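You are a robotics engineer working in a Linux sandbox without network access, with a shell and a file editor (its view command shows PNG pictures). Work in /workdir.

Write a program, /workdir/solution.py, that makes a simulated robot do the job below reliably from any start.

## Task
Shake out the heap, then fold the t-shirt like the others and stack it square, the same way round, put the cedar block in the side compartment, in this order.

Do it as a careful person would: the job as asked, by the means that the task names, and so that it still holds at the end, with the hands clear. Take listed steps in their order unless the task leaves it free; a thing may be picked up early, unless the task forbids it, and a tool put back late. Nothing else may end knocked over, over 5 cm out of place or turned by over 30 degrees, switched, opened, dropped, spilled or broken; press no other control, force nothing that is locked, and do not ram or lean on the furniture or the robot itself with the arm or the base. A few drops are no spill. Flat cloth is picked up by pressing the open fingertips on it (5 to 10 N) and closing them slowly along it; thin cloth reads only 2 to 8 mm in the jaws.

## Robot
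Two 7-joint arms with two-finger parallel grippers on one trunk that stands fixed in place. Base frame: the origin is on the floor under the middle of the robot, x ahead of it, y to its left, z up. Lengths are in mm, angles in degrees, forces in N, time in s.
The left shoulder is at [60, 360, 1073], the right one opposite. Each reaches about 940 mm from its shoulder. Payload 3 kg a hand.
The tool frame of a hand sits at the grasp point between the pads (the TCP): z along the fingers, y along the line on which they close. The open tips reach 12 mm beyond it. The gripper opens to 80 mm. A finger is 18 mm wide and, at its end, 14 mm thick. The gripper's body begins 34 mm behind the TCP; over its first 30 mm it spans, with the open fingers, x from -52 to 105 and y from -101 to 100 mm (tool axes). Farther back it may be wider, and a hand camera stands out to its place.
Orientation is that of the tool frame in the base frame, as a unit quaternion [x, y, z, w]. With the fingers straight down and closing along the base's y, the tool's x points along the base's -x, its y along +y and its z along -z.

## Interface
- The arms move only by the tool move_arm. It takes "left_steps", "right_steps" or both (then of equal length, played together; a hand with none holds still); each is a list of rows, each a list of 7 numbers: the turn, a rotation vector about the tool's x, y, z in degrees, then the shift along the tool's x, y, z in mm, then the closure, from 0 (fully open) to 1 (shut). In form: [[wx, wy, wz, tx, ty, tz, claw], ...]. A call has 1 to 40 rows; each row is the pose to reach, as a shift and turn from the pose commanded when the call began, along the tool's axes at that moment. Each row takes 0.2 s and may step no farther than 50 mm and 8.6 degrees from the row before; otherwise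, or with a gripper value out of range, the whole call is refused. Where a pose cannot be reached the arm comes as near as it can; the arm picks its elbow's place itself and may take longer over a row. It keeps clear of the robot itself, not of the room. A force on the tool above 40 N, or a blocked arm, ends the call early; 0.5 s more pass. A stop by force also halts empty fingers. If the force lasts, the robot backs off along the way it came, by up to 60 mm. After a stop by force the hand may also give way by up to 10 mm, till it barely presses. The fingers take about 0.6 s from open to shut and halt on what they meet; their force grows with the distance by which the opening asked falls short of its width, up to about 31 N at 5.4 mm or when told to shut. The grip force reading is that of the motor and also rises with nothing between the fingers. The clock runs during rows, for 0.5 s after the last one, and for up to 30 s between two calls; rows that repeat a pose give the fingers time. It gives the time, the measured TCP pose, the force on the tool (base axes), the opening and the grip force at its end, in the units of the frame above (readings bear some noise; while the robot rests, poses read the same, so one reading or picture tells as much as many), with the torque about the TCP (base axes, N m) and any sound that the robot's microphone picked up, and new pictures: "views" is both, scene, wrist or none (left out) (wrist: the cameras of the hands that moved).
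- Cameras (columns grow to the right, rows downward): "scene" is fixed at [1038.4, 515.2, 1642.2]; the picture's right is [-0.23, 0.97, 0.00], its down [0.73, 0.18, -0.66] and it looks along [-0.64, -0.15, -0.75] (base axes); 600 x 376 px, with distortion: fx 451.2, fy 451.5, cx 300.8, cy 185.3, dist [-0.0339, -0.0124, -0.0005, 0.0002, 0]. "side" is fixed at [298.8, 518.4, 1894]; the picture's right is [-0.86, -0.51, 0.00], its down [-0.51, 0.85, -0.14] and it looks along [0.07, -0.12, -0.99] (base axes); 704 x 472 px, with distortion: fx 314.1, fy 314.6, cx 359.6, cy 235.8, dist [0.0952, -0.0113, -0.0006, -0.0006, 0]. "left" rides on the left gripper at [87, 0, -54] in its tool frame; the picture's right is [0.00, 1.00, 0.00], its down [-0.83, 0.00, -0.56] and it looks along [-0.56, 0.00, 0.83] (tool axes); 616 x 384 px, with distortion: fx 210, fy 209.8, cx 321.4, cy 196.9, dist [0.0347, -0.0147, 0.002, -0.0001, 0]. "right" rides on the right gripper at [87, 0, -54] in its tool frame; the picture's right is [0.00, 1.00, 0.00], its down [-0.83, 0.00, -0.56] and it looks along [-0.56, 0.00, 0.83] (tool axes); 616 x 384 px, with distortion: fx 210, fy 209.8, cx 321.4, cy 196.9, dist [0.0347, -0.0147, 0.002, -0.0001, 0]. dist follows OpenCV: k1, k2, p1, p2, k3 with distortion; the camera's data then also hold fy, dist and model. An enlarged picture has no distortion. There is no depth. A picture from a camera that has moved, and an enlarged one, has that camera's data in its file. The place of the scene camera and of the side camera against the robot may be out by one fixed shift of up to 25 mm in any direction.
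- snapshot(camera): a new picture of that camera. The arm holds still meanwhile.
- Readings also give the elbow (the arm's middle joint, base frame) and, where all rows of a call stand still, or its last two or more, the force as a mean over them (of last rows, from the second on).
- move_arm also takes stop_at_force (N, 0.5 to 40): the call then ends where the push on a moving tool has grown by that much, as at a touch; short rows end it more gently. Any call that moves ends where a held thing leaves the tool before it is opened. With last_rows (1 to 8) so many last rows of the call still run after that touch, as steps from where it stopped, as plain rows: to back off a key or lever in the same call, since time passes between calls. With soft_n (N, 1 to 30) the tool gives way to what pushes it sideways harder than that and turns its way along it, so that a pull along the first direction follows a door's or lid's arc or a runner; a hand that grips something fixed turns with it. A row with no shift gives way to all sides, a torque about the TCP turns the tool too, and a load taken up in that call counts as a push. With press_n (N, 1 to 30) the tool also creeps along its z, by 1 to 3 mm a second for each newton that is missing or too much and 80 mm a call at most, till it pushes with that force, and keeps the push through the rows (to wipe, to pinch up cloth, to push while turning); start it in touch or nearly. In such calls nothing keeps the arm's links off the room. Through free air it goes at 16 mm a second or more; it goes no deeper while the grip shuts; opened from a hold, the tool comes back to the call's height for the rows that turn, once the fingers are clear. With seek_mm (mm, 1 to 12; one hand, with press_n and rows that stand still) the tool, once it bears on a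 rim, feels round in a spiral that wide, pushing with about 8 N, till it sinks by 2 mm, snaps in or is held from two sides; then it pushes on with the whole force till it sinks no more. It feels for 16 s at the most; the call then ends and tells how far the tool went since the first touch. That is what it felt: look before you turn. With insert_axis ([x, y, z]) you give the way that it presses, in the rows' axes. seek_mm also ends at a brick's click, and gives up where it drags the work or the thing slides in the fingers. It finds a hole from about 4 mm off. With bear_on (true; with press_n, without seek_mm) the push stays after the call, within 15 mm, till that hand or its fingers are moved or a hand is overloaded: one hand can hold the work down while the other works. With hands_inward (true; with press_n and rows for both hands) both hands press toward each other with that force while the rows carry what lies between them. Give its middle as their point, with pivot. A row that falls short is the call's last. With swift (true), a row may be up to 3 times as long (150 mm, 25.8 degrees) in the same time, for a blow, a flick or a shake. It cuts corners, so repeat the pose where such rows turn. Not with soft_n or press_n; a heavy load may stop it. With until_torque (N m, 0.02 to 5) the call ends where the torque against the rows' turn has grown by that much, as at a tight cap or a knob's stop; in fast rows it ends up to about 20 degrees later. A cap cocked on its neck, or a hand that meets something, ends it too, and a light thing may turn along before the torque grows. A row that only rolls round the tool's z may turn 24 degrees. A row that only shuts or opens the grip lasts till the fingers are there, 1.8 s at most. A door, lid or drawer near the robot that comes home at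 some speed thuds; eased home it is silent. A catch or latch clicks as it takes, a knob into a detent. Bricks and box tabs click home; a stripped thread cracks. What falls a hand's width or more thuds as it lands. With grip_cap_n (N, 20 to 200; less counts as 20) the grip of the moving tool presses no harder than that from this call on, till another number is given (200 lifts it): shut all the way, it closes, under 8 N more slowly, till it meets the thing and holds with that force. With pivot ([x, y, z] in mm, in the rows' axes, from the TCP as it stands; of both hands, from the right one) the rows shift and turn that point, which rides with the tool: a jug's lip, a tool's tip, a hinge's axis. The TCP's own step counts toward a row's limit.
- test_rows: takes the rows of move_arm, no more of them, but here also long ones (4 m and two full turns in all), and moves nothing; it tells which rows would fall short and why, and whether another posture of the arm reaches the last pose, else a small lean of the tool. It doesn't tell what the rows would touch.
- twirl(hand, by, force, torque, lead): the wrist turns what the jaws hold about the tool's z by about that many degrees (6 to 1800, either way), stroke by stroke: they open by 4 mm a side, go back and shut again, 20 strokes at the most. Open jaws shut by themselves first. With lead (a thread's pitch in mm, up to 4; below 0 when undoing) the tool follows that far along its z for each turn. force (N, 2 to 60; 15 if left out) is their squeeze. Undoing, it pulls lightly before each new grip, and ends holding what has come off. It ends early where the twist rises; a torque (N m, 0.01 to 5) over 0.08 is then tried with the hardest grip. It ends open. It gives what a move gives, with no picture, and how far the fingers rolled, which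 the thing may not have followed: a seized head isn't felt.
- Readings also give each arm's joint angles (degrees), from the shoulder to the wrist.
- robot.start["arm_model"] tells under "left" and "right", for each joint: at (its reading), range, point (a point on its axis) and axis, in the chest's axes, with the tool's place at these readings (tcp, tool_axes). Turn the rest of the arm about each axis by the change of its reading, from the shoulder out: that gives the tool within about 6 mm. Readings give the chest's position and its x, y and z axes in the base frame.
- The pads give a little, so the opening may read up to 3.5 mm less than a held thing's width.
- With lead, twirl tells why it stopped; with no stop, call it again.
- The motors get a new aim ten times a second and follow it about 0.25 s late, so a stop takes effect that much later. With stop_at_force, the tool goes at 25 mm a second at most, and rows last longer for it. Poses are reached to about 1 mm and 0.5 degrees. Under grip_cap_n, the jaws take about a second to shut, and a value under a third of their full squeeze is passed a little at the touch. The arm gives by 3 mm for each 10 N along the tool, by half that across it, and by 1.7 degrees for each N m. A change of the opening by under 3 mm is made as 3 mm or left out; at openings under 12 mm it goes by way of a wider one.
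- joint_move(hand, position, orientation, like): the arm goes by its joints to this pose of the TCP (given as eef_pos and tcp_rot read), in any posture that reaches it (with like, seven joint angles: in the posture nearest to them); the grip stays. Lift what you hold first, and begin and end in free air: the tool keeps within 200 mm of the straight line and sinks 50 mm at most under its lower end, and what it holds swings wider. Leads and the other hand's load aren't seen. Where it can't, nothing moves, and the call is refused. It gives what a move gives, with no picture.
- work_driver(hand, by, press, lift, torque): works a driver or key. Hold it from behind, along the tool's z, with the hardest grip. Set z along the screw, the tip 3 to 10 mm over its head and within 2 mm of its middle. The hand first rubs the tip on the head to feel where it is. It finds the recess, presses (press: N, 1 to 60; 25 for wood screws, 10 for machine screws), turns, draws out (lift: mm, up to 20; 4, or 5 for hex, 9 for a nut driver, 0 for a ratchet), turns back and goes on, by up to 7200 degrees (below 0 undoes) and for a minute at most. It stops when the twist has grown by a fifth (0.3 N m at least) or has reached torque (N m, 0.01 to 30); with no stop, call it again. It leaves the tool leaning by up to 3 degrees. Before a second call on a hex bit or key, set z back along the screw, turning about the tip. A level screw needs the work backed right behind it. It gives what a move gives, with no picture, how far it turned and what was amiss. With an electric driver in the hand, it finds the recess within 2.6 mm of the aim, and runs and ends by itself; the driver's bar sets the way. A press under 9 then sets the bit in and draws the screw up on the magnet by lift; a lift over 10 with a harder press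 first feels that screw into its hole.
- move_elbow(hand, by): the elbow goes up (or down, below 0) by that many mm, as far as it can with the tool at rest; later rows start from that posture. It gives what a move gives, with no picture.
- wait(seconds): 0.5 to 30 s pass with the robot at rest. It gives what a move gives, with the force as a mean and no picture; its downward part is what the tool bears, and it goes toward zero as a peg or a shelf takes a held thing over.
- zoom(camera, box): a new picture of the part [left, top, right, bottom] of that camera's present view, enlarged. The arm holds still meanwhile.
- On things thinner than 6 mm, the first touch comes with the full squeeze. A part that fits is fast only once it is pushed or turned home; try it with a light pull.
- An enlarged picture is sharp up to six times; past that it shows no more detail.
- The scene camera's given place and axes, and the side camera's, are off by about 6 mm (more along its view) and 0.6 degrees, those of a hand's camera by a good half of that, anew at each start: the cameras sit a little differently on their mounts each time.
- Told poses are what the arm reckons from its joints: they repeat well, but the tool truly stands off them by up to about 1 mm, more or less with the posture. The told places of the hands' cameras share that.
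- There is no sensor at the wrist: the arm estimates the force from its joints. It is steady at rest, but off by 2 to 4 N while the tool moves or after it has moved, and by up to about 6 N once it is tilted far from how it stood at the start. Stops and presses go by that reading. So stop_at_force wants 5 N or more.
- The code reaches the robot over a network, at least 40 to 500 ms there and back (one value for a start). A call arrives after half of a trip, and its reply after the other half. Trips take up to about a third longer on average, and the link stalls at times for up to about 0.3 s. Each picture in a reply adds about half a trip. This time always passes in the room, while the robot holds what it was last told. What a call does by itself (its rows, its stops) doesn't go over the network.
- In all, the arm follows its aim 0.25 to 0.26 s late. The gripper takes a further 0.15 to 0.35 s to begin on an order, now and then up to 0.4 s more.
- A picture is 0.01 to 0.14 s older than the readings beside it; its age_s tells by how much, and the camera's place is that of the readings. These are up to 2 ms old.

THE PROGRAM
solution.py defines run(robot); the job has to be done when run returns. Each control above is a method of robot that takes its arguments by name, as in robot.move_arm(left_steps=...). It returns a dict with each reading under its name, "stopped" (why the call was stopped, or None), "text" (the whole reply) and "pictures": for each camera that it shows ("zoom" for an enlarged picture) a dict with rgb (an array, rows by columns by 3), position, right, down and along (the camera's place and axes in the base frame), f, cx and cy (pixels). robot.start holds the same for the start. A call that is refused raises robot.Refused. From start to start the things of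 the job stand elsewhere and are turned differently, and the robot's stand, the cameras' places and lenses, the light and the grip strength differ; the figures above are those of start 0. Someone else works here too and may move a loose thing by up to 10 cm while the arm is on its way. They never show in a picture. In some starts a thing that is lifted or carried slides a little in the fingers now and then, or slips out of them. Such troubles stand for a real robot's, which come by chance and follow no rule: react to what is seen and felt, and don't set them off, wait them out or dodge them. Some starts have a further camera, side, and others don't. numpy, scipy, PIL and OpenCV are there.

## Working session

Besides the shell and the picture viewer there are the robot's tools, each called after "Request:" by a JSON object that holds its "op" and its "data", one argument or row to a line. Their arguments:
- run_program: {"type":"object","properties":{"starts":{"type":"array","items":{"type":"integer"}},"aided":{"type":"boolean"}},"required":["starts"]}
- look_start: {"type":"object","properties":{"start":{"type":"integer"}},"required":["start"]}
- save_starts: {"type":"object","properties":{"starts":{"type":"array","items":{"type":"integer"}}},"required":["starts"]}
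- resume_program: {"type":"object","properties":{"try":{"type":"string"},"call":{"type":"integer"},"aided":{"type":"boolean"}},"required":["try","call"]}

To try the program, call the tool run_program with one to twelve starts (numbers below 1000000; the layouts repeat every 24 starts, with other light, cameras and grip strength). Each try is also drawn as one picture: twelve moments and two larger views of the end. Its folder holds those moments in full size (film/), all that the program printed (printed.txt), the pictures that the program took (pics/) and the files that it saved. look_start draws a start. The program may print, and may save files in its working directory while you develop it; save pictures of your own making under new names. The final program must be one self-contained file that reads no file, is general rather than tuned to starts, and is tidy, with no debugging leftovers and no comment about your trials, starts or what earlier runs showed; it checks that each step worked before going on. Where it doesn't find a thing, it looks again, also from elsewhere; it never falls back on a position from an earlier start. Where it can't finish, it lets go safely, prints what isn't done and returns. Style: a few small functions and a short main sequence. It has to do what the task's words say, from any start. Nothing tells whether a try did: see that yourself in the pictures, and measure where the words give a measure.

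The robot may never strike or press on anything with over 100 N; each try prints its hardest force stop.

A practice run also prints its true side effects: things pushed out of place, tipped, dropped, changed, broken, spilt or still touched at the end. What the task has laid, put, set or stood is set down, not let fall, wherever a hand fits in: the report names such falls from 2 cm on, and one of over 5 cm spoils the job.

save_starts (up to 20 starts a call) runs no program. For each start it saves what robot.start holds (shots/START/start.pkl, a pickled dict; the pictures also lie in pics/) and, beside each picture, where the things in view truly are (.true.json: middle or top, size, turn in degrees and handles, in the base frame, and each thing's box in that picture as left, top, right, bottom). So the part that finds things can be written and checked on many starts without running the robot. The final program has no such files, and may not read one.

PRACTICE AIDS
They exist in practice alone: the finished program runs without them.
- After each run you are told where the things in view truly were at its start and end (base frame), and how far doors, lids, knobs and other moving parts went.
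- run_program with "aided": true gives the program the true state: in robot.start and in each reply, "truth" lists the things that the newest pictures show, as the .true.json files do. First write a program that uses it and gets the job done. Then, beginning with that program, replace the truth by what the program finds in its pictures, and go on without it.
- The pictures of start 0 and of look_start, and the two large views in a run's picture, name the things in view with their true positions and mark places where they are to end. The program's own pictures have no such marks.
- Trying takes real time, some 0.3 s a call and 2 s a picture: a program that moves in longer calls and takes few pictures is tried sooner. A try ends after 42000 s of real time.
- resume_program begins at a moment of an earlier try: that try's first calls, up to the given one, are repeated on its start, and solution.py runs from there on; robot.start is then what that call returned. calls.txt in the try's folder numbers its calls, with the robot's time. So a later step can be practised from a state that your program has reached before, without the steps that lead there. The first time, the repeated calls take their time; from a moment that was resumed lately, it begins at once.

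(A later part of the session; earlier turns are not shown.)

```bash
cd /workdir && ls && wc -l dev/*.py && cat dev/core.py
```

```text
build.sh
dev
log.txt
pics
runs
shots
solution.py
start0
tmp
  277 dev/core.py
  286 dev/core_old.py
   48 dev/d1.py
   18 dev/d2.py
   27 dev/dbg.py
   19 dev/e1.py
   28 dev/e2.py
   57 dev/e3.py
   91 dev/e4.py
   43 dev/e5.py
   40 dev/e6.py
   22 dev/e7.py
   48 dev/ex.py
  549 dev/job.py
   27 dev/kin.py
   78 dev/lib0.py
  165 dev/see.py
 1823 total
"""Shake out a t-shirt, fold it, stack it on the pile and put the cedar block away.

Lengths are in mm and angles in degrees, in the base frame; heights count from the table top.
A hand's pose is the vector [x, y, z, yaw, lean_x, lean_y, claw]: yaw is the heading in which its
camera looks, and the lean is the level direction in which its fingers point, times their angle
from straight down. A site is [x, y, heading]; a spot is (ahead, leftward) from a site.
"""
from contextlib import suppress

import cv2
import numpy as np
from scipy import ndimage
from scipy.spatial.transform import Rotation

TABLE = 780.0
TRAY_HEIGHT, TRAY_FLOOR, TRAY_WALL, COMPARTMENT = 22, 5, 146, 113
PILE_HEIGHT = 46
BLOCK = (70, 34, 22)

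HANDS = ("left", "right")
SIDE = {"left": 1, "right": -1}
OTHER = {"left": "right", "right": "left"}
SHOULDER = {h: np.array([60.0, 360.0 * SIDE[h], 1073.0]) for h in HANDS}
MAX_SPAN = 700.0
CAMERA = np.array([87, 0, -54])
HAND_CORNERS = np.array([[x, y, z] for x, w, z in ((-32, 101, -34), (32, 101, -34), (105, 30, -38), (-52, 25, -34))
                         for y in (-w, w)], float)
OPEN, PINCH, LOOSE, SHUT = 0.0, 0.5, 0.7, 1.0


class Failure(Exception):
    """A step did not work."""


# ---------------------------------------------------------------- geometry

def norm(v):
    return np.linalg.norm(v, axis=-1)


def unit(v):
    return np.asarray(v, float) / np.maximum(norm(v), 1e-9)[..., None]


def way(angle):
    return np.stack([np.cos(np.radians(angle)), np.sin(np.radians(angle))], -1)


def heading(v):
    return np.degrees(np.arctan2(v[1], v[0]))


def wrap(angle, period=360):
    return (angle + period / 2) % period - period / 2


def above(xy, height):
    return np.array([xy[0], xy[1], TABLE + height])


def places(site, spots):
    """Where a list of spots lies, for one site or for many."""
    spots, angle = np.asarray(spots, float), site[..., 2:]
    return site[..., None, :2] + spots[:, :1] * way(angle) + spots[:, 1:] * way(angle + 90)


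def place(site, ahead, aside=0):
    return places(site, [(ahead, aside)])[..., 0, :]


def spots_of(site, points):
    """(ahead, leftward) of a list of points, from one site or from many."""
    offset = points - site[..., None, :2]
    return [(offset * way(site[..., 2:] + turn)).sum(-1) for turn in (0, 90)]


def grid(ahead, aside):
    return [(a, b) for a in np.linspace(*ahead, 8) for b in np.linspace(*aside, 6)]


def outside(site, ahead, aside, points):
    """How far points lie outside a rectangle of spots."""
    a, b = spots_of(site, points)
    return np.max([min(ahead) - a, a - max(ahead), min(aside) - b, b - max(aside)], 0)


# ---------------------------------------------------------------- poses

def pose(point, yaw, lean=(0, 0), claw=OPEN):
    return np.array([*point, yaw, *lean, claw], float)


def shifted(q, by=(0, 0, 0), claw=None):
    return pose(q[:3] + by, q[3], q[4:6], q[6] if claw is None else claw)


def rotation(q):
    lean = cv2.Rodrigues(np.radians([q[5], -q[4], 0.0]))[0]
    (c, s) = way(q[3])
    return lean @ np.array([[-c, -s, 0], [-s, c, 0], [0, 0, -1]])


def radius(hand, point):
    return norm(np.asarray(point)[..., :2] - SHOULDER[hand][:2])


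def azimuth(hand, point):
    return heading(point[:2] - SHOULDER[hand][:2])


def span(hand, q):
    """Distance from the shoulder to the wrist's middle."""
    fingers = rotation(q)[:, 2]
    flange = q[:3] - 207 * fingers - SHOULDER[hand]
    along = flange @ fingers
    return np.hypot(along, norm(flange - along * fingers) - 88)


def feasible_yaw(hand, point, yaw):
    """The nearest yaw that the last joint allows."""
    out = azimuth(hand, point)
    return out + SIDE[hand] * np.clip(SIDE[hand] * (yaw - out), -180, 90)


def posture(hand, q):
    """Joint angles that reach about this pose with the elbow straight up."""
    fingers = rotation(q)[:, 2]
    flange = q[:3] - 207 * fingers - SHOULDER[hand]
    tilt = q[4:6] @ unit(flange[:2])
    wrist = np.array([norm(flange[:2]), flange[2]]) - 88 * way(tilt)
    far = np.clip(norm(wrist), 200, 718)
    upper = 75.4 - heading(wrist) - np.degrees(np.arccos((far ** 2 - 47624) / (653.2 * far)))
    elbow = 206.8 - np.degrees(np.arccos((260960 - far ** 2) / 256577))
    return [-SIDE[hand] * heading(flange), upper, 0, elbow, 0, 180 - upper - elbow + tilt,
            SIDE[hand] * (q[3] - azimuth(hand, q))]


def reaching(hand, point, yaw, floor=0):
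    """The holding pose at a point that leans outward no more than it must, drawn in if it is too far off."""
    out = way(azimuth(hand, point))
    for pull in range(0, 400, 5):
        for angle in range(3, int(45 + (point[2] - TABLE) / 6), 3):
            q = pose(point - [*(out * pull), 0], feasible_yaw(hand, point, yaw), out * angle, SHUT)
            q[2] = max(q[2], TABLE + floor + 8 - (HAND_CORNERS @ rotation(q)[2]).min())
            if span(hand, q) < MAX_SPAN:
                return q
    raise Failure("a place is out of reach")


def gripping(hand, point, closing, yaw_wish, twist=90, tilts=range(-36, 25, 3)):
    """The pose whose fingertips come down level at a point and close along a heading, give or take a twist."""
    options = []
    for off in range(-twist, twist + 1, 10):
        for yaw in wrap(closing + 90, 180) + off + np.arange(-360, 361, 180):
            for tilt in tilts if abs(feasible_yaw(hand, point, yaw) - yaw) < 10 else ():
                q = pose(point, yaw, way(yaw) * tilt, PINCH)
                if span(hand, q) < MAX_SPAN:
                    options.append((2 * abs(off) + abs(tilt) + 0.4 * abs(wrap(yaw - yaw_wish)), q))
    if not options:
        raise Failure("a place to grip is out of reach")
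    return min(options, key=lambda option: option[0])[1]


def viewing(hand, target, height, yaw=None):
    """The pose whose camera looks at a point from as nearly overhead as the arm reaches."""
    out = way(azimuth(hand, target))
    yaw = azimuth(hand, target) if yaw is None else feasible_yaw(hand, target, yaw)
    for back in range(int(min(radius(hand, target) - 400, 0)), 900, 15):
        q = pose((0, 0, 0), yaw, out * np.degrees(np.arctan2(back, height)) - 21 * way(yaw))
        q[:3] = target + [*(-out * back), height] - rotation(q) @ CAMERA
        if span(hand, q) < MAX_SPAN - 15:
            return q
    raise Failure("a place is too far off to look at")


# ---------------------------------------------------------------- motion

class Arms:
    """The robot, moved through lists of poses."""

    def __init__(self, robot):
        self.robot, self.reply = robot, robot.start
        self.claw = {h: OPEN if robot.start[h + "_opening"] > 12 else SHUT for h in HANDS}
        self.lens = {h: robot.snapshot(camera=h)["pictures"][h] for h in HANDS}

    def __getitem__(self, hand):
        """The hand's measured pose."""
        point = np.array(self.reply[hand + "_eef_pos"], float)
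        axes = Rotation.from_quat(self.reply[hand + "_tcp_rot"]).as_matrix()
        lean = unit(axes[:2, 2]) * np.degrees(np.arctan2(norm(axes[:2, 2]), -axes[2, 2]))
        upright = rotation(pose(point, 0, lean)).T @ axes
        guess = azimuth(hand, point) + SIDE[hand] * self.reply[hand + "_joint angles"][6]
        return pose(point, guess + wrap(-heading(upright[:, 0]) - guess), lean, self.claw[hand])

    def opening(self, hand):
        return self.reply[hand + "_opening"]

    def holds(self, hand):
        return self.claw[hand] == SHUT and self.opening(hand) > 0.9

    def grip(self, hands, claw):
        """Open or shut the fingers and move nothing else."""
        self.reply = self.robot.move_arm(**{h + "_steps": [[0, 0, 0, 0, 0, 0, claw]] for h in hands})
        self.claw.update(dict.fromkeys(hands, claw))

    def play(self, paths, **options):
        """Run equally long lists of up to 40 poses, one a row. Returns why they were stopped, if so."""
        steps = {}
        for hand, path in paths.items():
            now = self[hand]
            axes = rotation(now)
            steps[hand + "_steps"] = [[*Rotation.from_matrix(axes.T @ rotation(q)).as_rotvec(degrees=True).tolist(),
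                                       *((q[:3] - now[:3]) @ axes).tolist(), float(q[6])] for q in path]
        self.reply = self.robot.move_arm(**steps, **options)
        self.claw.update({hand: path[-1][6] for hand, path in paths.items()})
        return self.reply["stopped"]

    def move(self, goals, step=45.0, **options):
        """Take each hand through its list of poses, all in step. Returns True if a touch ended the move."""
        hands = list(goals)
        stops = np.stack([goals[h] for h in hands], 1)
        if step > 48:
            options["swift"] = True
        for _ in range(4):
            rows, legs = [np.array([self[h] for h in hands])], []
            for leg, stop in enumerate(stops):
                change = stop - rows[-1]
                size = np.maximum(norm(change[:, :3]), 5.7 * (abs(change[:, 3]) + norm(change[:, 4:6])) * min(step / 30, 1))
                part = np.linspace(rows[-1], stop, int(size.max() / step) + 2)[1:]
                part[:, :, 6] = stop[:, 6]
                rows += list(part)
                legs += [leg] * len(part)
            rows = np.array(rows[1:41])
            stopped = self.play(dict(zip(hands, rows.swapaxes(0, 1))), **options)
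            if stopped and "stop_at_force" in options:
                return True
            if stopped:
                raise Failure(stopped)
            miss = norm(np.concatenate([rows, stops[-1:]])[:, :, :4] - [self[h][:4] for h in hands]).max(1)
            if miss[-1] < 10 and len(legs) <= 40:
                return False
            stops = stops[legs[np.argmin(miss[:-1])]:]
        raise Failure("an arm could not get where it was to go")

    def go(self, hand, q):
        """Take an empty hand to a pose in free air, by the joints if it has to turn far or its elbow has sunk."""
        joints = self.reply[hand + "_joint angles"]
        if abs(q[3] - self[hand][3]) > 70 or abs(joints[2] * np.sin(np.radians(joints[1]))) > 12:
            try:
                self.reply = self.robot.joint_move(
                    hand=hand, position=q[:3].tolist(), like=[float(a) for a in posture(hand, q)],
                    orientation=Rotation.from_matrix(rotation(q)).as_quat().tolist())
                if norm(self[hand][:3] - q[:3]) < 10 and self.claw[hand] == q[6]:
                    return
            except self.robot.Refused:
                pass
        self.move({hand: [q]}, step=90)

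    def let_go(self, hands):
        """Open the fingers a little, and fully once they are clear."""
        self.grip(hands, LOOSE)
        self.move({h: [shifted(self[h], (0, 0, 60)), shifted(self[h], (0, 0, 125), OPEN)] for h in hands})

    def photo(self, hand, centre=None, size=0):
        """A picture from a hand's camera, enlarged round a circle if one is given."""
        if centre is None:
            return self.robot.snapshot(camera=hand)["pictures"][hand]
        q = self[hand]
        axes = rotation(q)
        camera = dict(self.lens[hand], position=q[:3] + axes @ CAMERA,
                      right=axes[:, 1], down=axes @ [-0.83, 0, -0.56], along=axes @ [-0.56, 0, 0.83])
        pixels = project(camera, [centre + [*(way(a) * size), 0] for a in range(0, 360, 30)])
        frame = np.array(camera["rgb"].shape[1::-1])
        half = frame * np.clip((np.ptp(pixels, axis=0) / frame).max(), 0.17, 1) / 2
        middle = np.clip((pixels.min(0) + pixels.max(0)) / 2, half, frame - half)
        box = np.round([*(middle - half), *(middle + half)]).astype(int).tolist()
        return self.robot.zoom(camera=hand, box=box)["pictures"]["zoom"]
```

```bash
cd /workdir && cat dev/see.py dev/dbg.py
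```

```text
# ---------------------------------------------------------------- seeing

def project(picture, points):
    """Pixel places of points in a picture; far outside it for those behind the camera."""
    ray = np.asarray(points, float) - picture["position"]
    depth = np.maximum(ray @ picture["along"], 1e-3)
    x, y = ray @ picture["right"] / depth, ray @ picture["down"] / depth
    k1, k2, p1, p2 = picture.get("dist", (0, 0, 0, 0))[:4]
    r = np.minimum(x * x + y * y, 3.2)
    gain = 1 + k1 * r + k2 * r * r
    x, y = x * gain + 2 * p1 * x * y + p2 * (r + 2 * x * x), y * gain + p1 * (r + 2 * y * y) + 2 * p2 * x * y
    return np.stack([picture["cx"] + picture["f"] * x, picture["cy"] + picture.get("fy", picture["f"]) * y], -1)


class Plan:
    """A picture seen square from above, on a level plane: columns run along x, rows along y."""

    def __init__(self, picture, centre, half_size, cell=2.0):
        counts = np.int32(np.ones(2) * half_size / cell)
        self.cell = cell
        self.xy = centre[:2] + cell * np.stack(np.meshgrid(*(np.arange(-n, n + 1) for n in counts)), -1)
        pixels = project(picture, np.dstack([self.xy, np.full(self.xy.shape[:2], centre[2])])).astype(np.float32)
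        self.seen = ((pixels > 1) & (pixels < np.array(picture["rgb"].shape[1::-1]) - 2)).all(-1)
        self.rgb = np.float32(cv2.remap(picture["rgb"], pixels, None, cv2.INTER_LINEAR, borderMode=cv2.BORDER_REPLICATE))
        red, green, blue = np.moveaxis(cv2.GaussianBlur(self.rgb, (0, 0), 0.8) + 6, -1, 0)
        self.tint = np.log(green * green / (red * blue))
        self.yellow = self.seen & (self.tint > 0.28) & (red >= green) & (red > 40)
        self.red = self.seen & (self.tint < -0.25) & (red > 1.45 * green)
        self.wood = (self.seen & (abs(self.tint - 0.04) < 0.22) & (red > 55) & (green > 1.02 * blue)
                     & (red > 1.08 * green) & (red < 2 * green))

    def shade(self, scale):
        """Brightness against the surroundings within so many mm."""
        log = np.log(self.rgb.mean(-1) + 6)
        return np.clip(log - cv2.GaussianBlur(log, (0, 0), scale / self.cell), -0.2, 0.2) * self.seen

    def edges(self):
        """How sharply the colour changes, as a share of itself in a mm."""
        log = cv2.GaussianBlur(np.log(self.rgb + 12), (0, 0), 0.7)
        return np.hypot(*np.gradient(log, axis=(0, 1))).max(-1) / self.cell

    def value(self, image, points):
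        cells = (points - self.xy[0, 0]) / self.cell
        return ndimage.map_coordinates(image, [cells[..., 1], cells[..., 0]], order=1, mode="nearest")

    def mean(self, image, pattern, reach, angle):
        """The mean of an image round each cell, weighed by pattern(ahead, leftward), which reaches so many mm."""
        cells = int(reach / self.cell)
        offsets = np.stack(np.meshgrid(*[np.arange(-cells, cells + 1) * self.cell] * 2), -1)
        weights = np.float32(pattern(offsets @ way(angle), offsets @ way(angle + 90)))
        return cv2.filter2D(np.float32(image), -1, weights / np.abs(weights).sum(), borderType=cv2.BORDER_CONSTANT)

    def match(self, score, angles, allowed):
        """The highest of the images score(angle) on the allowed cells, and its site."""
        best = (-np.inf, np.zeros(3))
        for angle in angles:
            scores = np.where(allowed, score(angle), -np.inf)
            at = np.unravel_index(np.argmax(scores), scores.shape)
            if scores[at] > best[0]:
                best = (scores[at], np.array([*self.xy[at], angle]))
        return best


def largest(mask, trim=1):
    """The largest patch of a mask, without specks."""
    labels, _ = ndimage.label(ndimage.binary_opening(mask, iterations=trim))
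    return labels == 1 + np.argmax(np.bincount(labels.ravel(), minlength=2)[1:])


def distance_inside(mask, cell):
    return (ndimage.distance_transform_edt(mask) - ndimage.distance_transform_edt(~mask)) * cell


def oblong(points, angle):
    """The site, length and width of the smallest rectangle round points, lengthwise near a heading."""
    middle, size, turn = cv2.minAreaRect(np.float32(points))
    quarters = round((angle - turn) / 90)
    return np.array([*middle, turn + 90 * quarters]), size[quarters % 2], size[1 - quarters % 2]


def stripe(distance, width):
    """Weights for a stripe against its two sides."""
    return (1 - (distance / width) ** 2) * np.exp(-(distance / width) ** 2 / 2)


def collar_pattern(ahead, aside):
    """The darker, ribbed band of the front neckline, about the middle of the neck."""
    slope = 104 * aside / 56 ** 2
    return -stripe((ahead + 50 - 52 * (aside / 56) ** 2) / np.hypot(1, slope), 7) * (ahead < -14)


def shirt_pattern(ahead, aside):
    """The body of a flat shirt, collar ahead, against its surroundings; the sleeves may lie anyhow."""
    top = 205 - 0.27 * abs(abs(aside) - 57)
    out = np.max([abs(aside) - 150, -200 - ahead, ahead - top], 0)
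    sleeve = (abs(aside) > 150) & (ahead > 35) & (ahead < top)
    return np.where(out < 0, 1, np.where(sleeve, 0.1, -1.5 * (out < 45)))


def tray_pattern(ahead, aside):
    """The tray's bright rim and the wall of its side compartment, which lies ahead."""
    return (stripe(np.maximum(abs(ahead), abs(aside)) - TRAY_WALL, 4)
            + stripe(ahead - 2 * COMPARTMENT + TRAY_WALL, 4) * (abs(aside) < 135))


def find_cloth(picture, centre, size):
    """The points where the shirt lies round a place."""
    plan = Plan(picture, centre, size)
    points = plan.xy[ndimage.binary_fill_holes(largest(plan.yellow, 2))]
    if len(points) < 500:
        raise Failure("the shirt is not where it was")
    return points


def find_collar(picture, near, angles, colour="yellow"):
    """How plainly a front neckline shows near a point, and its site."""
    plan = Plan(picture, near, 130, 1.5)
    image = plan.shade(15) * ndimage.binary_erosion(ndimage.binary_closing(getattr(plan, colour), iterations=3), iterations=4)
    return plan.match(lambda a: plan.mean(image, collar_pattern, 80, a), angles, norm(plan.xy - near[:2]) < 40)


def find_flat_shirt(picture, near):
    """How well a flat shirt fits what lies round a point, from -1 to 1, and its site."""
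    plan = Plan(picture, near, 420, 5)
    image = np.where(largest(plan.yellow), 1, -1)
    return plan.match(lambda a: plan.mean(image, shirt_pattern, 320, a), range(0, 360, 2), norm(plan.xy - near[:2]) < 120)


def find_tray(picture, near, angles):
    """The tray's site, heading for its side compartment."""
    plan = Plan(picture, above(near, TRAY_HEIGHT), 340)
    image = plan.shade(12)
    for _ in range(2):
        score, site = plan.match(lambda a: plan.mean(image, tray_pattern, 230, a), angles, norm(plan.xy - near[:2]) < 150)
        angles = site[2] + np.arange(-2, 2.1, 0.5)
    note("tray", round(score, 3), site)
    if score < 0.06:
        raise Failure("the tray is not where it was")
    return site


def find_pile(picture, tray):
    """The site of the pile's top shirt, heading for its collar."""
    plan = Plan(picture, above(tray, PILE_HEIGHT - 6), 240, 1.5)
    points = plan.xy[largest(plan.red, 3)]
    if len(points) < 9000:
        raise Failure("the pile is not on the tray")
    ends = [oblong(points, tray[2] + turn)[0] for turn in (90, -90)]
    return max(ends, key=lambda end: find_collar(picture, above(place(end, 92), PILE_HEIGHT - 6), [end[2]], "red")[0])


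def find_block(plan, allowed, angles):
    """How much like the block the likest thing is, and its site: a reddish, wooden oblong with an edge all round."""
    edge, redness = np.minimum(plan.edges() * 25, 1), np.clip(-plan.tint, -0.2, 0.15)

    def score(angle):
        def mean(image, zone):
            return plan.mean(image, lambda a, b: zone(a, b, np.maximum(abs(a) - BLOCK[0] / 2, abs(b) - BLOCK[1] / 2)), 55, angle)
        sides = [mean(edge, lambda a, b, out: np.exp(-(out / 2.5) ** 2) * (norm(np.dstack([(a - x) / 30, (b - y) / 14])) < 1))
                 for x, y in ((45, 0), (-45, 0), (0, 17), (0, -17))]
        return ((np.min(sides, 0) + np.mean(sides, 0)) / 2 - 2 * mean(edge + ~plan.wood, lambda a, b, out: out < -6)
                + 3 * (mean(redness, lambda a, b, out: out < -3) - mean(redness, lambda a, b, out: abs(out - 9) < 5)))
    return plan.match(score, angles, allowed & (ndimage.distance_transform_edt(plan.wood) * plan.cell > 9))


# ---------------------------------------------------------------- development aids
import os, pickle, time, traceback
np.set_printoptions(precision=1, suppress=True, linewidth=200)
LOG = open('log.txt', 'a')
def note(*a):
    LOG.write(' '.join(str(x) for x in a).replace('np.float32','').replace('np.float64','').replace('array','') + '\n'); LOG.flush()
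try: START = int(os.getcwd().split('start')[-1].split('_')[0])
except ValueError: START = -1
class Spy:
    def __init__(s, robot):
        s.r = robot; s.start = robot.start; s.Refused = robot.Refused; s.n = 0; s.truth = {}; s.t0 = time.time()
    def __getattr__(s, name):
        def call(**k):
            s.n += 1
            r = getattr(s.r, name)(**k)
            for t in r.get('truth') or []: s.truth[t['name']] = t
            if r.get('pictures'):
                pickle.dump({k2: v for k2, v in r.items()}, open(f'{s.n:03d}_{k.get("camera", "m")}{"z" if name == "zoom" else ""}.pkl', 'wb'))
                t = next((t for t in r.get('truth') or [] if t['name'] == 'yellow t-shirt'), None)
                note(f'  #{s.n} {name} {k.get("camera")}', *([np.int32(t['own_corners']).tolist(), np.int32(t['neck']), t['lies_open'], t['top_z']] if t else []))
            if 'left_eef_pos' in r:
                rows = len(k.get('left_steps') or k.get('right_steps') or [])
                note(f'  #{s.n} t={r["time"]} ({time.time() - s.t0:.0f}) {rows or name}', *[f'{h[0].upper()}{np.round(r[h + "_eef_pos"]).astype(int)} F{np.round(r[h + "_ft_force"]).astype(int)} o{r[h + "_opening"]} j{np.round(r[h + "_joint angles"]).astype(int)}' for h in HANDS if h + '_steps' in k or k.get('hand') == h], (r['stopped'] or '')[:110], *[l[:160] for l in r['text'].splitlines() if 'short' in l or 'thud' in l or 'sound' in l])
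            return r
        return call
```

```bash
cd /workdir && sed -n 1,420p dev/job.py
```

```text
# ---------------------------------------------------------------- the table

class Bench:
    """What is known of the table and the things on it, and the arms that work there."""

    def __init__(self, arms):
        self.arms = arms
        self.rest = {h: viewing(h, above((640, 400 * SIDE[h]), 0), 480, 0) for h in HANDS}
        self.pictures = []
        self.survey(self.rest)
        self.survey({"left": pose(self.rest["left"][:3], 85, 5 * way(85)), "right": viewing("right", above((680, 0), 0), 480, 0)})
        pile = self.patch("red")
        hand = nearest_hand(pile)
        self.rest[hand] = viewing(hand, above(pile, 0), 440)
        self.survey(self.rest)
        pile = self.patch("red")
        picture = arms.photo(hand, above(pile, TRAY_HEIGHT), 260)
        self.home = self.tray = find_tray(picture, pile, range(0, 360, 3))
        pile = find_pile(picture, self.tray)
        self.pile_spot, self.pile_turn = np.ravel(spots_of(self.tray, pile[None, :2])), wrap(pile[2] - self.tray[2])
        self.shirt = self.patch("yellow")
        self.block = self.likeliest_block()
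        self.map_room()
        note("bench", self.home, pile, self.shirt, self.block)

    def survey(self, poses):
        """Take a picture from each pose and work out anew where the table top lies and where it is bare."""
        self.arms.move({h: [q] for h, q in poses.items()}, step=100)
        self.pictures += [self.arms.photo(h) for h in poses]
        self.plans = [Plan(picture, above((500, 100), 0), (700, 1200), 4) for picture in self.pictures]
        self.plan = self.plans[0]
        bare = np.zeros_like(self.plan.seen)
        for plan in self.plans:
            wood = plan.wood & (plan.edges() < 0.017)
            if wood.any():
                bare |= ndimage.binary_opening(wood & (plan.rgb[..., 0] > 0.6 * np.percentile(plan.rgb[wood, 0], 80)), iterations=2)
        self.bare = largest(bare)
        hull = cv2.convexHull(cv2.findNonZero(np.uint8(self.bare)))
        self.top = cv2.fillConvexPoly(np.zeros(bare.shape, np.uint8), hull, 1) > 0
        self.inland = distance_inside(self.top, self.plan.cell)

    def patch(self, colour):
        """The middle of the largest patch of a colour on the table within reach."""
        near = (self.inland > -100) & (np.minimum(*(radius(h, self.plan.xy) for h in HANDS)) < 950)
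        patches = [largest(getattr(plan, colour) & near, 6) for plan in self.plans]
        patches = [self.plan.xy[p].mean(0) for p in patches if p.sum() > max(0.6 * max(map(np.sum, patches)), 600)]
        if not patches:
            raise Failure(f"no {colour} shirt is to be seen")
        return np.median(patches, 0)

    def likeliest_block(self):
        finds = []
        for picture in self.pictures:
            plan = Plan(picture, above((600, 100), BLOCK[2]), (400, 800), 3.5)
            allowed = (self.depth(plan.xy) > 10) & (norm(plan.xy - picture["position"][:2]) < 550)
            finds.append(find_block(plan, allowed & (outside(self.tray, (-165, 165), (-165, 165), plan.xy) > 0), range(0, 180, 10)))
        note("blocks", *[(round(float(s), 2), site) for s, site in finds])
        return max(finds, key=lambda find: sum(max(s, 0) for s, site in finds if norm(site[:2] - find[1][:2]) < 25) + find[0])[1]

    def map_room(self):
        """How far each place is from the things that stay; the heap and the tray do not count."""
        xy = self.plan.xy
        heap = np.sum([plan.yellow for plan in self.plans], 0) >= 0.5 * np.maximum(np.sum([plan.seen for plan in self.plans], 0), 1)
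        heap = ndimage.binary_dilation(largest(heap & (norm(xy - self.shirt) < 250)), iterations=6)
        taken = (self.inland > 12) & ~self.bare & ~heap & (outside(self.home, (-150, 150), (-150, 150), xy) > 30)
        taken = ndimage.binary_opening(taken) | (outside(self.block, (-35, 35), (-17, 17), xy) < 4)
        self.clear = distance_inside(~taken, self.plan.cell)

    def depth(self, points):
        """How far points lie inside the table's edge."""
        return self.plan.value(self.inland, points)

    def room(self, points, tray=True):
        """How far points lie from other things."""
        room = self.plan.value(self.clear, points)
        return np.minimum(room, outside(self.home, (-150, 150), (-150, 150), points)) if tray else room

    def pile(self, tray):
        return np.concatenate([place(tray, *self.pile_spot), tray[..., 2:] + self.pile_turn], -1)

    def withdraw(self, hand):
        if not self.arms.holds(hand) and norm(self.arms[hand][:3] - self.rest[hand][:3]) > 20:
            self.arms.go(hand, self.rest[hand])

    def look(self, point, size, height, hand=None):
        """An enlarged picture of a circle round a point, from above. Returns it and the hand that took it."""
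        hand = hand or min(HANDS, key=lambda h: norm(self.rest[h][:2] - point[:2]))
        self.withdraw(OTHER[hand])
        with suppress(Failure):
            self.arms.go(hand, viewing(hand, above(point, height), max(300, 1.7 * size)))
        return self.arms.photo(hand, above(point, height), size), hand


def nearest_hand(point):
    return min(HANDS, key=lambda h: radius(h, point))


# ---------------------------------------------------------------- choosing where to work

def best_sites(margins, count=1):
    """The sites that keep all of margins(*sites) widest, and the narrowest margin."""
    random = np.random.default_rng(0)
    sites = random.uniform([250, -800, -180], [950, 900, 180], (4000 * count ** 2, count, 3))
    for spread in 0.8 ** np.arange(16):
        narrowest = np.array([m.reshape(len(sites), -1).min(1) for m in margins(*sites.swapaxes(0, 1))])
        order = np.argsort(np.logaddexp.reduce(-narrowest / 12, 0))[:80]
        best, margin = sites[order[0]], narrowest[:, order[0]]
        sites = np.vstack([sites[order], np.repeat(sites[order], 12, 0) + random.normal(size=(960, count, 3)) * spread * [60, 60, 20]])
    note("site", best.ravel(), np.round(margin).astype(int))
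    return margin.min(), *best


def reach(hand, points, limit, least=380):
    return np.minimum(limit - radius(hand, points), radius(hand, points) - least)


def apart(left, right):
    """How far each of two hands at these points keeps to its own side of the other's arm."""
    margins = []
    for hand, own, other in (("left", left, right), ("right", right, left)):
        out, offset = unit(own - SHOULDER[hand][:2]), other - own
        margins.append(SIDE[hand] * (offset[..., 0] * out[..., 1] - offset[..., 1] * out[..., 0])
                       + np.maximum((offset * out).sum(-1), 0))
    return np.minimum(*margins)


def plan_trail(bench, holder, taker, hang, low):
    """Where one hand can draw the shirt out, for a hand to take its trailing tip."""
    run = hang - low + 30

    def margins(site):
        tip, end = places(site, [(10, 0), (50 if low > 100 else 130, 0)]), place(site, run)
        yield from (reach(holder, site[..., :2], 900), reach(holder, end, 900 if low > 100 else 855), reach(taker, tip, 810))
        yield from (bench.room(places(site, grid((-20, run), (-70, 70)))), bench.depth(tip) - 50)
        yield bench.depth(end) + (60 if low > 100 else -30)
        yield norm(places(site, [(0, 0), (run, 0)]) - bench.rest[OTHER[holder]][:2]) - 260
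        if low > 100:
            yield apart(tip[..., 0, :], end) - 120
    return best_sites(margins)


def plan_spread(bench, side, gap, run, cloth, pinches):
    """Where both hands can lay the shirt down along a site, the left one on the given side of it."""
    def margins(site):
        tracks = {h: places(site, [(0, side * SIDE[h] * gap / 2), (run, side * SIDE[h] * gap / 2)]) for h in HANDS}
        yield from (reach(h, tracks[h], np.array([915, 900 if run < 300 else 865])) for h in HANDS)
        yield from (apart(*tracks.values()) - 120, bench.room(places(site, cloth)), bench.depth(places(site, cloth)) + 60)
        for hand, spot in pinches.items():
            yield from (reach(hand, place(site, *spot), 810), bench.depth(place(site, *spot)) - 35)
    return best_sites(margins)


def plan_strip(bench, side):
    """Where to fold the strip, with its held edge on the given side, and where the tray must be to take it."""
    hand, strip_area, tray_area = nearest_hand(bench.home), ((-190, 215), (-95, 95)), ((-150, 165), (-150, 150))

    def margins(strip, tray):
        strip_points, tray_points = places(strip, grid(*strip_area)), places(tray, grid(*tray_area))
        yield from (bench.room(strip_points), bench.depth(place(strip, -60)), bench.room(tray_points, tray=False))
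        yield from (bench.depth(tray[..., :2]) - 70, 3 * (60 - abs(wrap(tray[..., 2] - bench.home[2]))))
        yield reach(hand, place(tray, TRAY_WALL), 770, 320)
        yield np.maximum(outside(strip, *strip_area, tray_points).min(-1), outside(tray, *tray_area, strip_points).min(-1)) - 5
        folding = {h: places(strip, [(10 + 185 * SIDE[h], 85 * side), (10 + 185 * SIDE[h], -95 * side)]) for h in HANDS}
        lifting = {h: place(strip, 0, 75 * SIDE[h]) for h in HANDS}
        laying = {h: places(bench.pile(tray), [(-105, 75 * SIDE[h]), (105, 75 * SIDE[h])]) for h in HANDS}
        for h in HANDS:
            yield from (reach(h, folding[h], np.array([865, 905])), reach(h, laying[h], np.array([875, 920])))
            yield from (reach(h, lifting[h], 810), bench.depth(lifting[h]) - 30)
        yield from (apart(*folding.values()) - 90, apart(*lifting.values()) - 30, apart(*laying.values()) - 30)
    return best_sites(margins, 2)


# ---------------------------------------------------------------- handling cloth

def pinch(arms, poses):
    """Press the open fingertips on cloth and close them along it."""
    for hand, q in poses.items():
        arms.go(hand, shifted(q, (0, 0, 110)))
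    for push in (6, 9):
        arms.move({h: [q] for h, q in poses.items()}, step=32)
        claws = [PINCH, *np.linspace(PINCH, SHUT, 6), SHUT]
        arms.play({h: [shifted(arms[h], (*way(q[3]) * 0.6 * (row % 2), 0), claw) for row, claw in enumerate(claws)]
                   for h, q in poses.items()}, press_n=push)
        poses = {h: q for h, q in poses.items() if not arms.holds(h)}
        if not poses:
            return
        arms.move({h: [shifted(q, (0, 0, 15))] * 3 for h, q in poses.items()})
    raise Failure("the fingers caught no cloth")


def check_hold(arms, hands):
    if not all(arms.holds(h) for h in hands):
        raise Failure("the shirt slipped from the fingers")


def shake(arms, hands):
    arms.move({h: [shifted(arms[h], (0, 0, -90 * low)) for low in (1, 1, 0, 0) * 2] for h in hands}, step=100)
    check_hold(arms, hands)


def held_line(arms):
    """The middle between the hands, the heading from the right one to the left one, and their distance."""
    left, right = arms["left"][:3], arms["right"][:3]
    return (left + right)[:2] / 2, heading(left - right), norm(left - right)


def carry(arms, stops, across, gap, floor=0, **options):
    """Move both hands through (middle, height) stops, a gap apart along the heading `across`."""
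    here, now, _ = held_line(arms)
    turn = wrap(across - now)
    height = (arms["left"][2] + arms["right"][2]) / 2 - TABLE
    shares = np.linspace(0, 1, int(abs(turn) / 20) + 2)[1:]
    stops = ([(here + s * (stops[0][0] - here), height + s * (stops[0][1] - height), s * turn) for s in shares]
             + [(middle, height, turn) for middle, height in stops[1:]])
    goals = {h: [] for h in HANDS}
    for middle, height, turned in stops:
        for _ in range(3):
            points = {h: above(middle + SIDE[h] * way(now + turned) * gap / 2, height) for h in HANDS}
            poses = {h: reaching(h, points[h], arms[h][3] + turned, floor) for h in HANDS}
            middle = middle + sum(poses[h][:2] - points[h][:2] for h in HANDS)
        for h in HANDS:
            goals[h].append(poses[h])
    arms.move(goals, **options)
    check_hold(arms, HANDS)


def hang_out(arms, middle, across, height, longest):
    """Raise what both hands hold, bring it over a place, pull it taut and shake it. Returns the hands' gap."""
    here, now, gap = held_line(arms)
    carry(arms, [(here, height)], now, gap - 15)
    carry(arms, [(middle, height)], across, gap - 15)
    carry(arms, [(middle, height)], across, longest, stop_at_force=7)
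    note("taut", round(gap), round(held_line(arms)[2]))
    gap = held_line(arms)[2] - 8
    carry(arms, [(middle, height)], across, gap)
    shake(arms, HANDS)
    return gap


def lay_down(arms, site, side, longest, hang, low):
    """Shake the shirt between both hands and lay it down along a site, its lower edge first."""
    across = site[2] + 90 * side
    gap = hang_out(arms, place(site, (hang - low) / 2), across, hang + 105, longest)
    carry(arms, [(site[:2], hang + 10)] + [(site[:2], hang)] * 2 + [(place(site, hang - low), low)], across, gap, step=35)


def trail(arms, hand, site, hang, low):
    """Lift the shirt with one hand, shake it, and draw it out along a site so that its lowest tip trails."""
    start, end = site[:2], place(site, hang - low + 30)
    arms.move({hand: [reaching(hand, above(arms[hand], 570), arms[hand][3])]})
    shake(arms, [hand])
    yaw = azimuth(hand, start)
    arms.move({hand: [reaching(hand, above(start, height), yaw) for height in (540, hang, hang)]})
    arms.move({hand: [reaching(hand, above(end, low), yaw)]}, step=35)
    check_hold(arms, [hand])


def take_edge(bench, hand, near, outward, lane=200):
    """Pinch the shirt just inside its outermost point along a heading, within a lane through a point."""
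    picture, _ = bench.look(near, 200, 8, hand)
    points = find_cloth(picture, above(near, 8), 300)
    bench.shirt = points.mean(0)
    ahead, aside = spots_of(np.array([*near, outward]), points)
    tip = points[np.argmax(ahead - 2 * np.maximum(abs(aside) - lane, 0))]
    point = points[norm(points - tip) < 28].mean(0)
    note("tip", hand, tip, point)
    out = azimuth(hand, point)
    pinch(bench.arms, {hand: gripping(hand, above(point, 24), out + 90, out)})


def grab_heap(bench, hand):
    """Take hold of the shirt near its middle, however it lies. Returns how far down it may hang."""
    arms = bench.arms
    for _ in range(4):
        picture, _ = bench.look(bench.shirt, 300, 25, hand)
        points = find_cloth(picture, above(bench.shirt, 25), 420)
        before, bench.shirt = bench.shirt, points[np.argmin(norm(points - points.mean(0)))]
        out = azimuth(hand, bench.shirt)
        q = shifted(gripping(hand, above(bench.shirt, 42), out + 90, out), claw=OPEN)
        arms.go(hand, shifted(q, (0, 0, 100)))
        if norm(before - bench.shirt) > 150:
            continue
        arms.move({hand: [shifted(q, (0, 0, 40))]})
        arms.move({hand: [q]}, stop_at_force=8)
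        arms.grip([hand], SHUT)
        if not arms.holds(hand):
            arms.grip([hand], PINCH)
            pinch(arms, {hand: shifted(arms[hand], (0, 0, -10))})
        return min(norm(points - bench.shirt).max() + 170, 500)
    raise Failure("the shirt does not stay where it is seen")


def take_trailing_tip(bench, holder, hang):
    """Lay down what one hand holds, and take its lowest tip with the right hand."""
    _, site = plan_trail(bench, holder, "right", hang, 30)
    bench.withdraw(OTHER[holder])
    trail(bench.arms, holder, site, hang, 30)
    bench.arms.let_go([holder])
    bench.shirt = place(site, hang / 2)
    take_edge(bench, "right", place(site, 110), site[2] + 180)


# ---------------------------------------------------------------- the steps of the job

def take_corner(bench):
    """From any heap, get a corner of the shirt into the right hand."""
    hand = "right" if radius("right", bench.shirt) < 800 else nearest_hand(bench.shirt)
    take_trailing_tip(bench, hand, grab_heap(bench, hand))


def spread(bench):
    """From a hem corner in the right hand, go by the far sleeve to the near shoulder, and lay the shirt flat."""
    arms = bench.arms
    _, site = plan_trail(bench, "right", "left", 500, 210)
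    bench.withdraw("left")
    trail(arms, "right", site, 500, 210)
    take_edge(bench, "left", place(site, 50), site[2] + 180)

    plans = {side: plan_spread(bench, side, 470, 200, grid((10, 120), (-110 * side, 90 * side)) + grid((120, 210), (-130 * side, 220 * side)),
                               {"left": (45, 30 * side)}) for side in (1, -1)}
    side = max(plans, key=lambda s: plans[s][0])
    site = plans[side][1]
    lay_down(arms, site, side, 520, 325, 125)
    arms.let_go(["left"])
    take_edge(bench, "left", place(site, 80, 25 * side), site[2] + 180, lane=8)

    _, site = plan_spread(bench, -1, 385, 350, grid((50, 350), (-205, 200)) + grid((0, 50), (-190, -50)),
                          {"left": (285, -190), "right": (285, 175)})
    lay_down(arms, site, -1, 460, 372, 22)
    arms.let_go(["left"])
    bench.shirt = place(site, 195)
    picture, _ = bench.look(bench.shirt, 290, 6, "left")
    fit, shirt = find_flat_shirt(picture, above(bench.shirt, 6))
    plain, collar = find_collar(arms.photo("left", above(place(shirt, 175), 6), 110), above(place(shirt, 195), 6), shirt[2] + np.arange(-20, 21, 4))
    note("flat", round(fit, 2), shirt, round(plain, 3), collar, "wanted", wrap(site[2] - 90))
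    return fit, shirt, plain, collar


def shake_out(bench):
    """Lay the shirt flat, whatever it takes. Returns the site of its neck and whether its front is up."""
    arms = bench.arms
    for _ in range(4):
        if not arms.holds("right"):
            take_corner(bench)
        fit, shirt, plain, collar = spread(bench)
        by_hem = spots_of(shirt, arms["right"][None, :2])[0][0] < 0
        if fit > 0.66 and by_hem and norm(arms["right"][:2] - place(shirt, -200, 150)) < 130:
            arms.let_go(["right"])
            face_up = plain > 0.026
            return np.array([*(collar[:2] if face_up else place(shirt, 195)), shirt[2]]), face_up
        if not by_hem:
            take_trailing_tip(bench, "right", 500)
    raise Failure("the shirt would not lie flat")


def fold_sides(bench, neck, face_up):
    """Lift the flat shirt along a line beside the collar, and lay it down with both sides folded under."""
    arms, side = bench.arms, 1 if face_up else -1
    _, strip, tray = plan_strip(bench, side)
    picture, _ = bench.look(bench.shirt, 290, 6, "left")
    points = find_cloth(picture, above(bench.shirt, 6), 400)
    ahead, aside = spots_of(neck, points)
    ahead = ahead[abs(aside - PINCH_LINE) < 8]
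    if len(ahead) == 0 or np.ptp(ahead) < 320:
        raise Failure("the shirt does not lie flat")
    ends = {"left": place(neck, ahead.max() - 14, PINCH_LINE), "right": place(neck, ahead.min() + 18, PINCH_LINE)}
    turn = wrap(strip[2] - neck[2])
    pinch(arms, {h: gripping(h, above(ends[h], 24), neck[2] + 90, azimuth(h, ends[h]) - 45 * SIDE[h] - turn / 2) for h in HANDS})
    middle = place(strip, 10, STRIP_WIDTH / 2 * side)
    gap = hang_out(arms, place(strip, 10), strip[2], 440, held_line(arms)[2] + 30)
    inward = way(strip[2] - 90 * side)
    carry(arms, [(middle + inward * (2 * STRIP_WIDTH - 335), 345)] * 3
          + [(middle + inward * (STRIP_WIDTH + 15), STRIP_WIDTH - 10), (middle, 20)], strip[2], gap, step=30)
    arms.let_go(HANDS)
    bench.shirt = strip[:2]
    return strip, tray


def inspect_strip(bench, strip):
    """The two points at which to lift the strip for its last fold, and the heading of its collar."""
    picture, hand = bench.look(strip, 250, 12)
    points = find_cloth(picture, above(strip, 12), 330)
    site, length, width = oblong(points, strip[2])
    ahead, aside = spots_of(site, points)
    plain, collar = find_collar(bench.arms.photo(hand, above(place(site, ahead.max() - 35), 12), 110),
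                                above(place(site, ahead.max() - 15), 12), site[2] + np.arange(-20, 21, 4))
    edges = np.array([np.percentile(aside[abs(ahead - a) < 12], (0.5, 99.5)) for a in ahead.max() - np.array([45, 100, 160, FOLD_LINE, 280, 340])])
    note("strip", site, round(length), round(width), "collar", round(plain, 3), np.ravel(spots_of(site, collar[None, :2])), wrap(collar[2] - site[2]), np.round(edges.T).astype(int).tolist())
    return {h: place(site, ahead.max() - FOLD_LINE, edges[3][int(h == "left")] - 12 * SIDE[h]) for h in HANDS}, site[2]


def slide_tray(bench, goal, slack):
    """Take the tray by the outer wall of its side compartment and slide it to a site."""
    arms, hand = bench.arms, nearest_hand(bench.home)
    for attempt in range(4):
        picture, _ = bench.look(bench.tray, 250, TRAY_HEIGHT, hand)
        bench.tray = tray = find_tray(picture, bench.tray, bench.tray[2] + np.arange(-45, 46, 3))
        turn = wrap(goal[2] - tray[2])
        if norm(tray[:2] - goal[:2]) < slack and abs(turn) < slack / 3:
            return picture
        if attempt == 3:
            raise Failure("the tray does not go where it is pushed")
        walls = [above(place(site, TRAY_WALL), 21) for site in (tray, goal)]
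        start = gripping(hand, walls[0], tray[2], azimuth(hand, walls[0]) - 45 * SIDE[hand] - turn / 2, twist=0)
        end = gripping(hand, walls[1], goal[2], start[3] + turn, twist=0)
        for q, site in ((start, tray), (end, goal)):
            q[4:6] -= 12 * way(site[2])
        arms.go(hand, shifted(start, (0, 0, 110)))
        arms.move({hand: [shifted(start, (0, 0, 25))]})
        if not arms.move({hand: [start]}, stop_at_force=10):
            arms.grip([hand], SHUT)
        if arms.holds(hand):
            arms.move({hand: [shifted(end, claw=SHUT)]}, step=25)
            bench.tray = goal
        arms.let_go([hand])


def fold_onto_pile(bench, points, along, pile):
```

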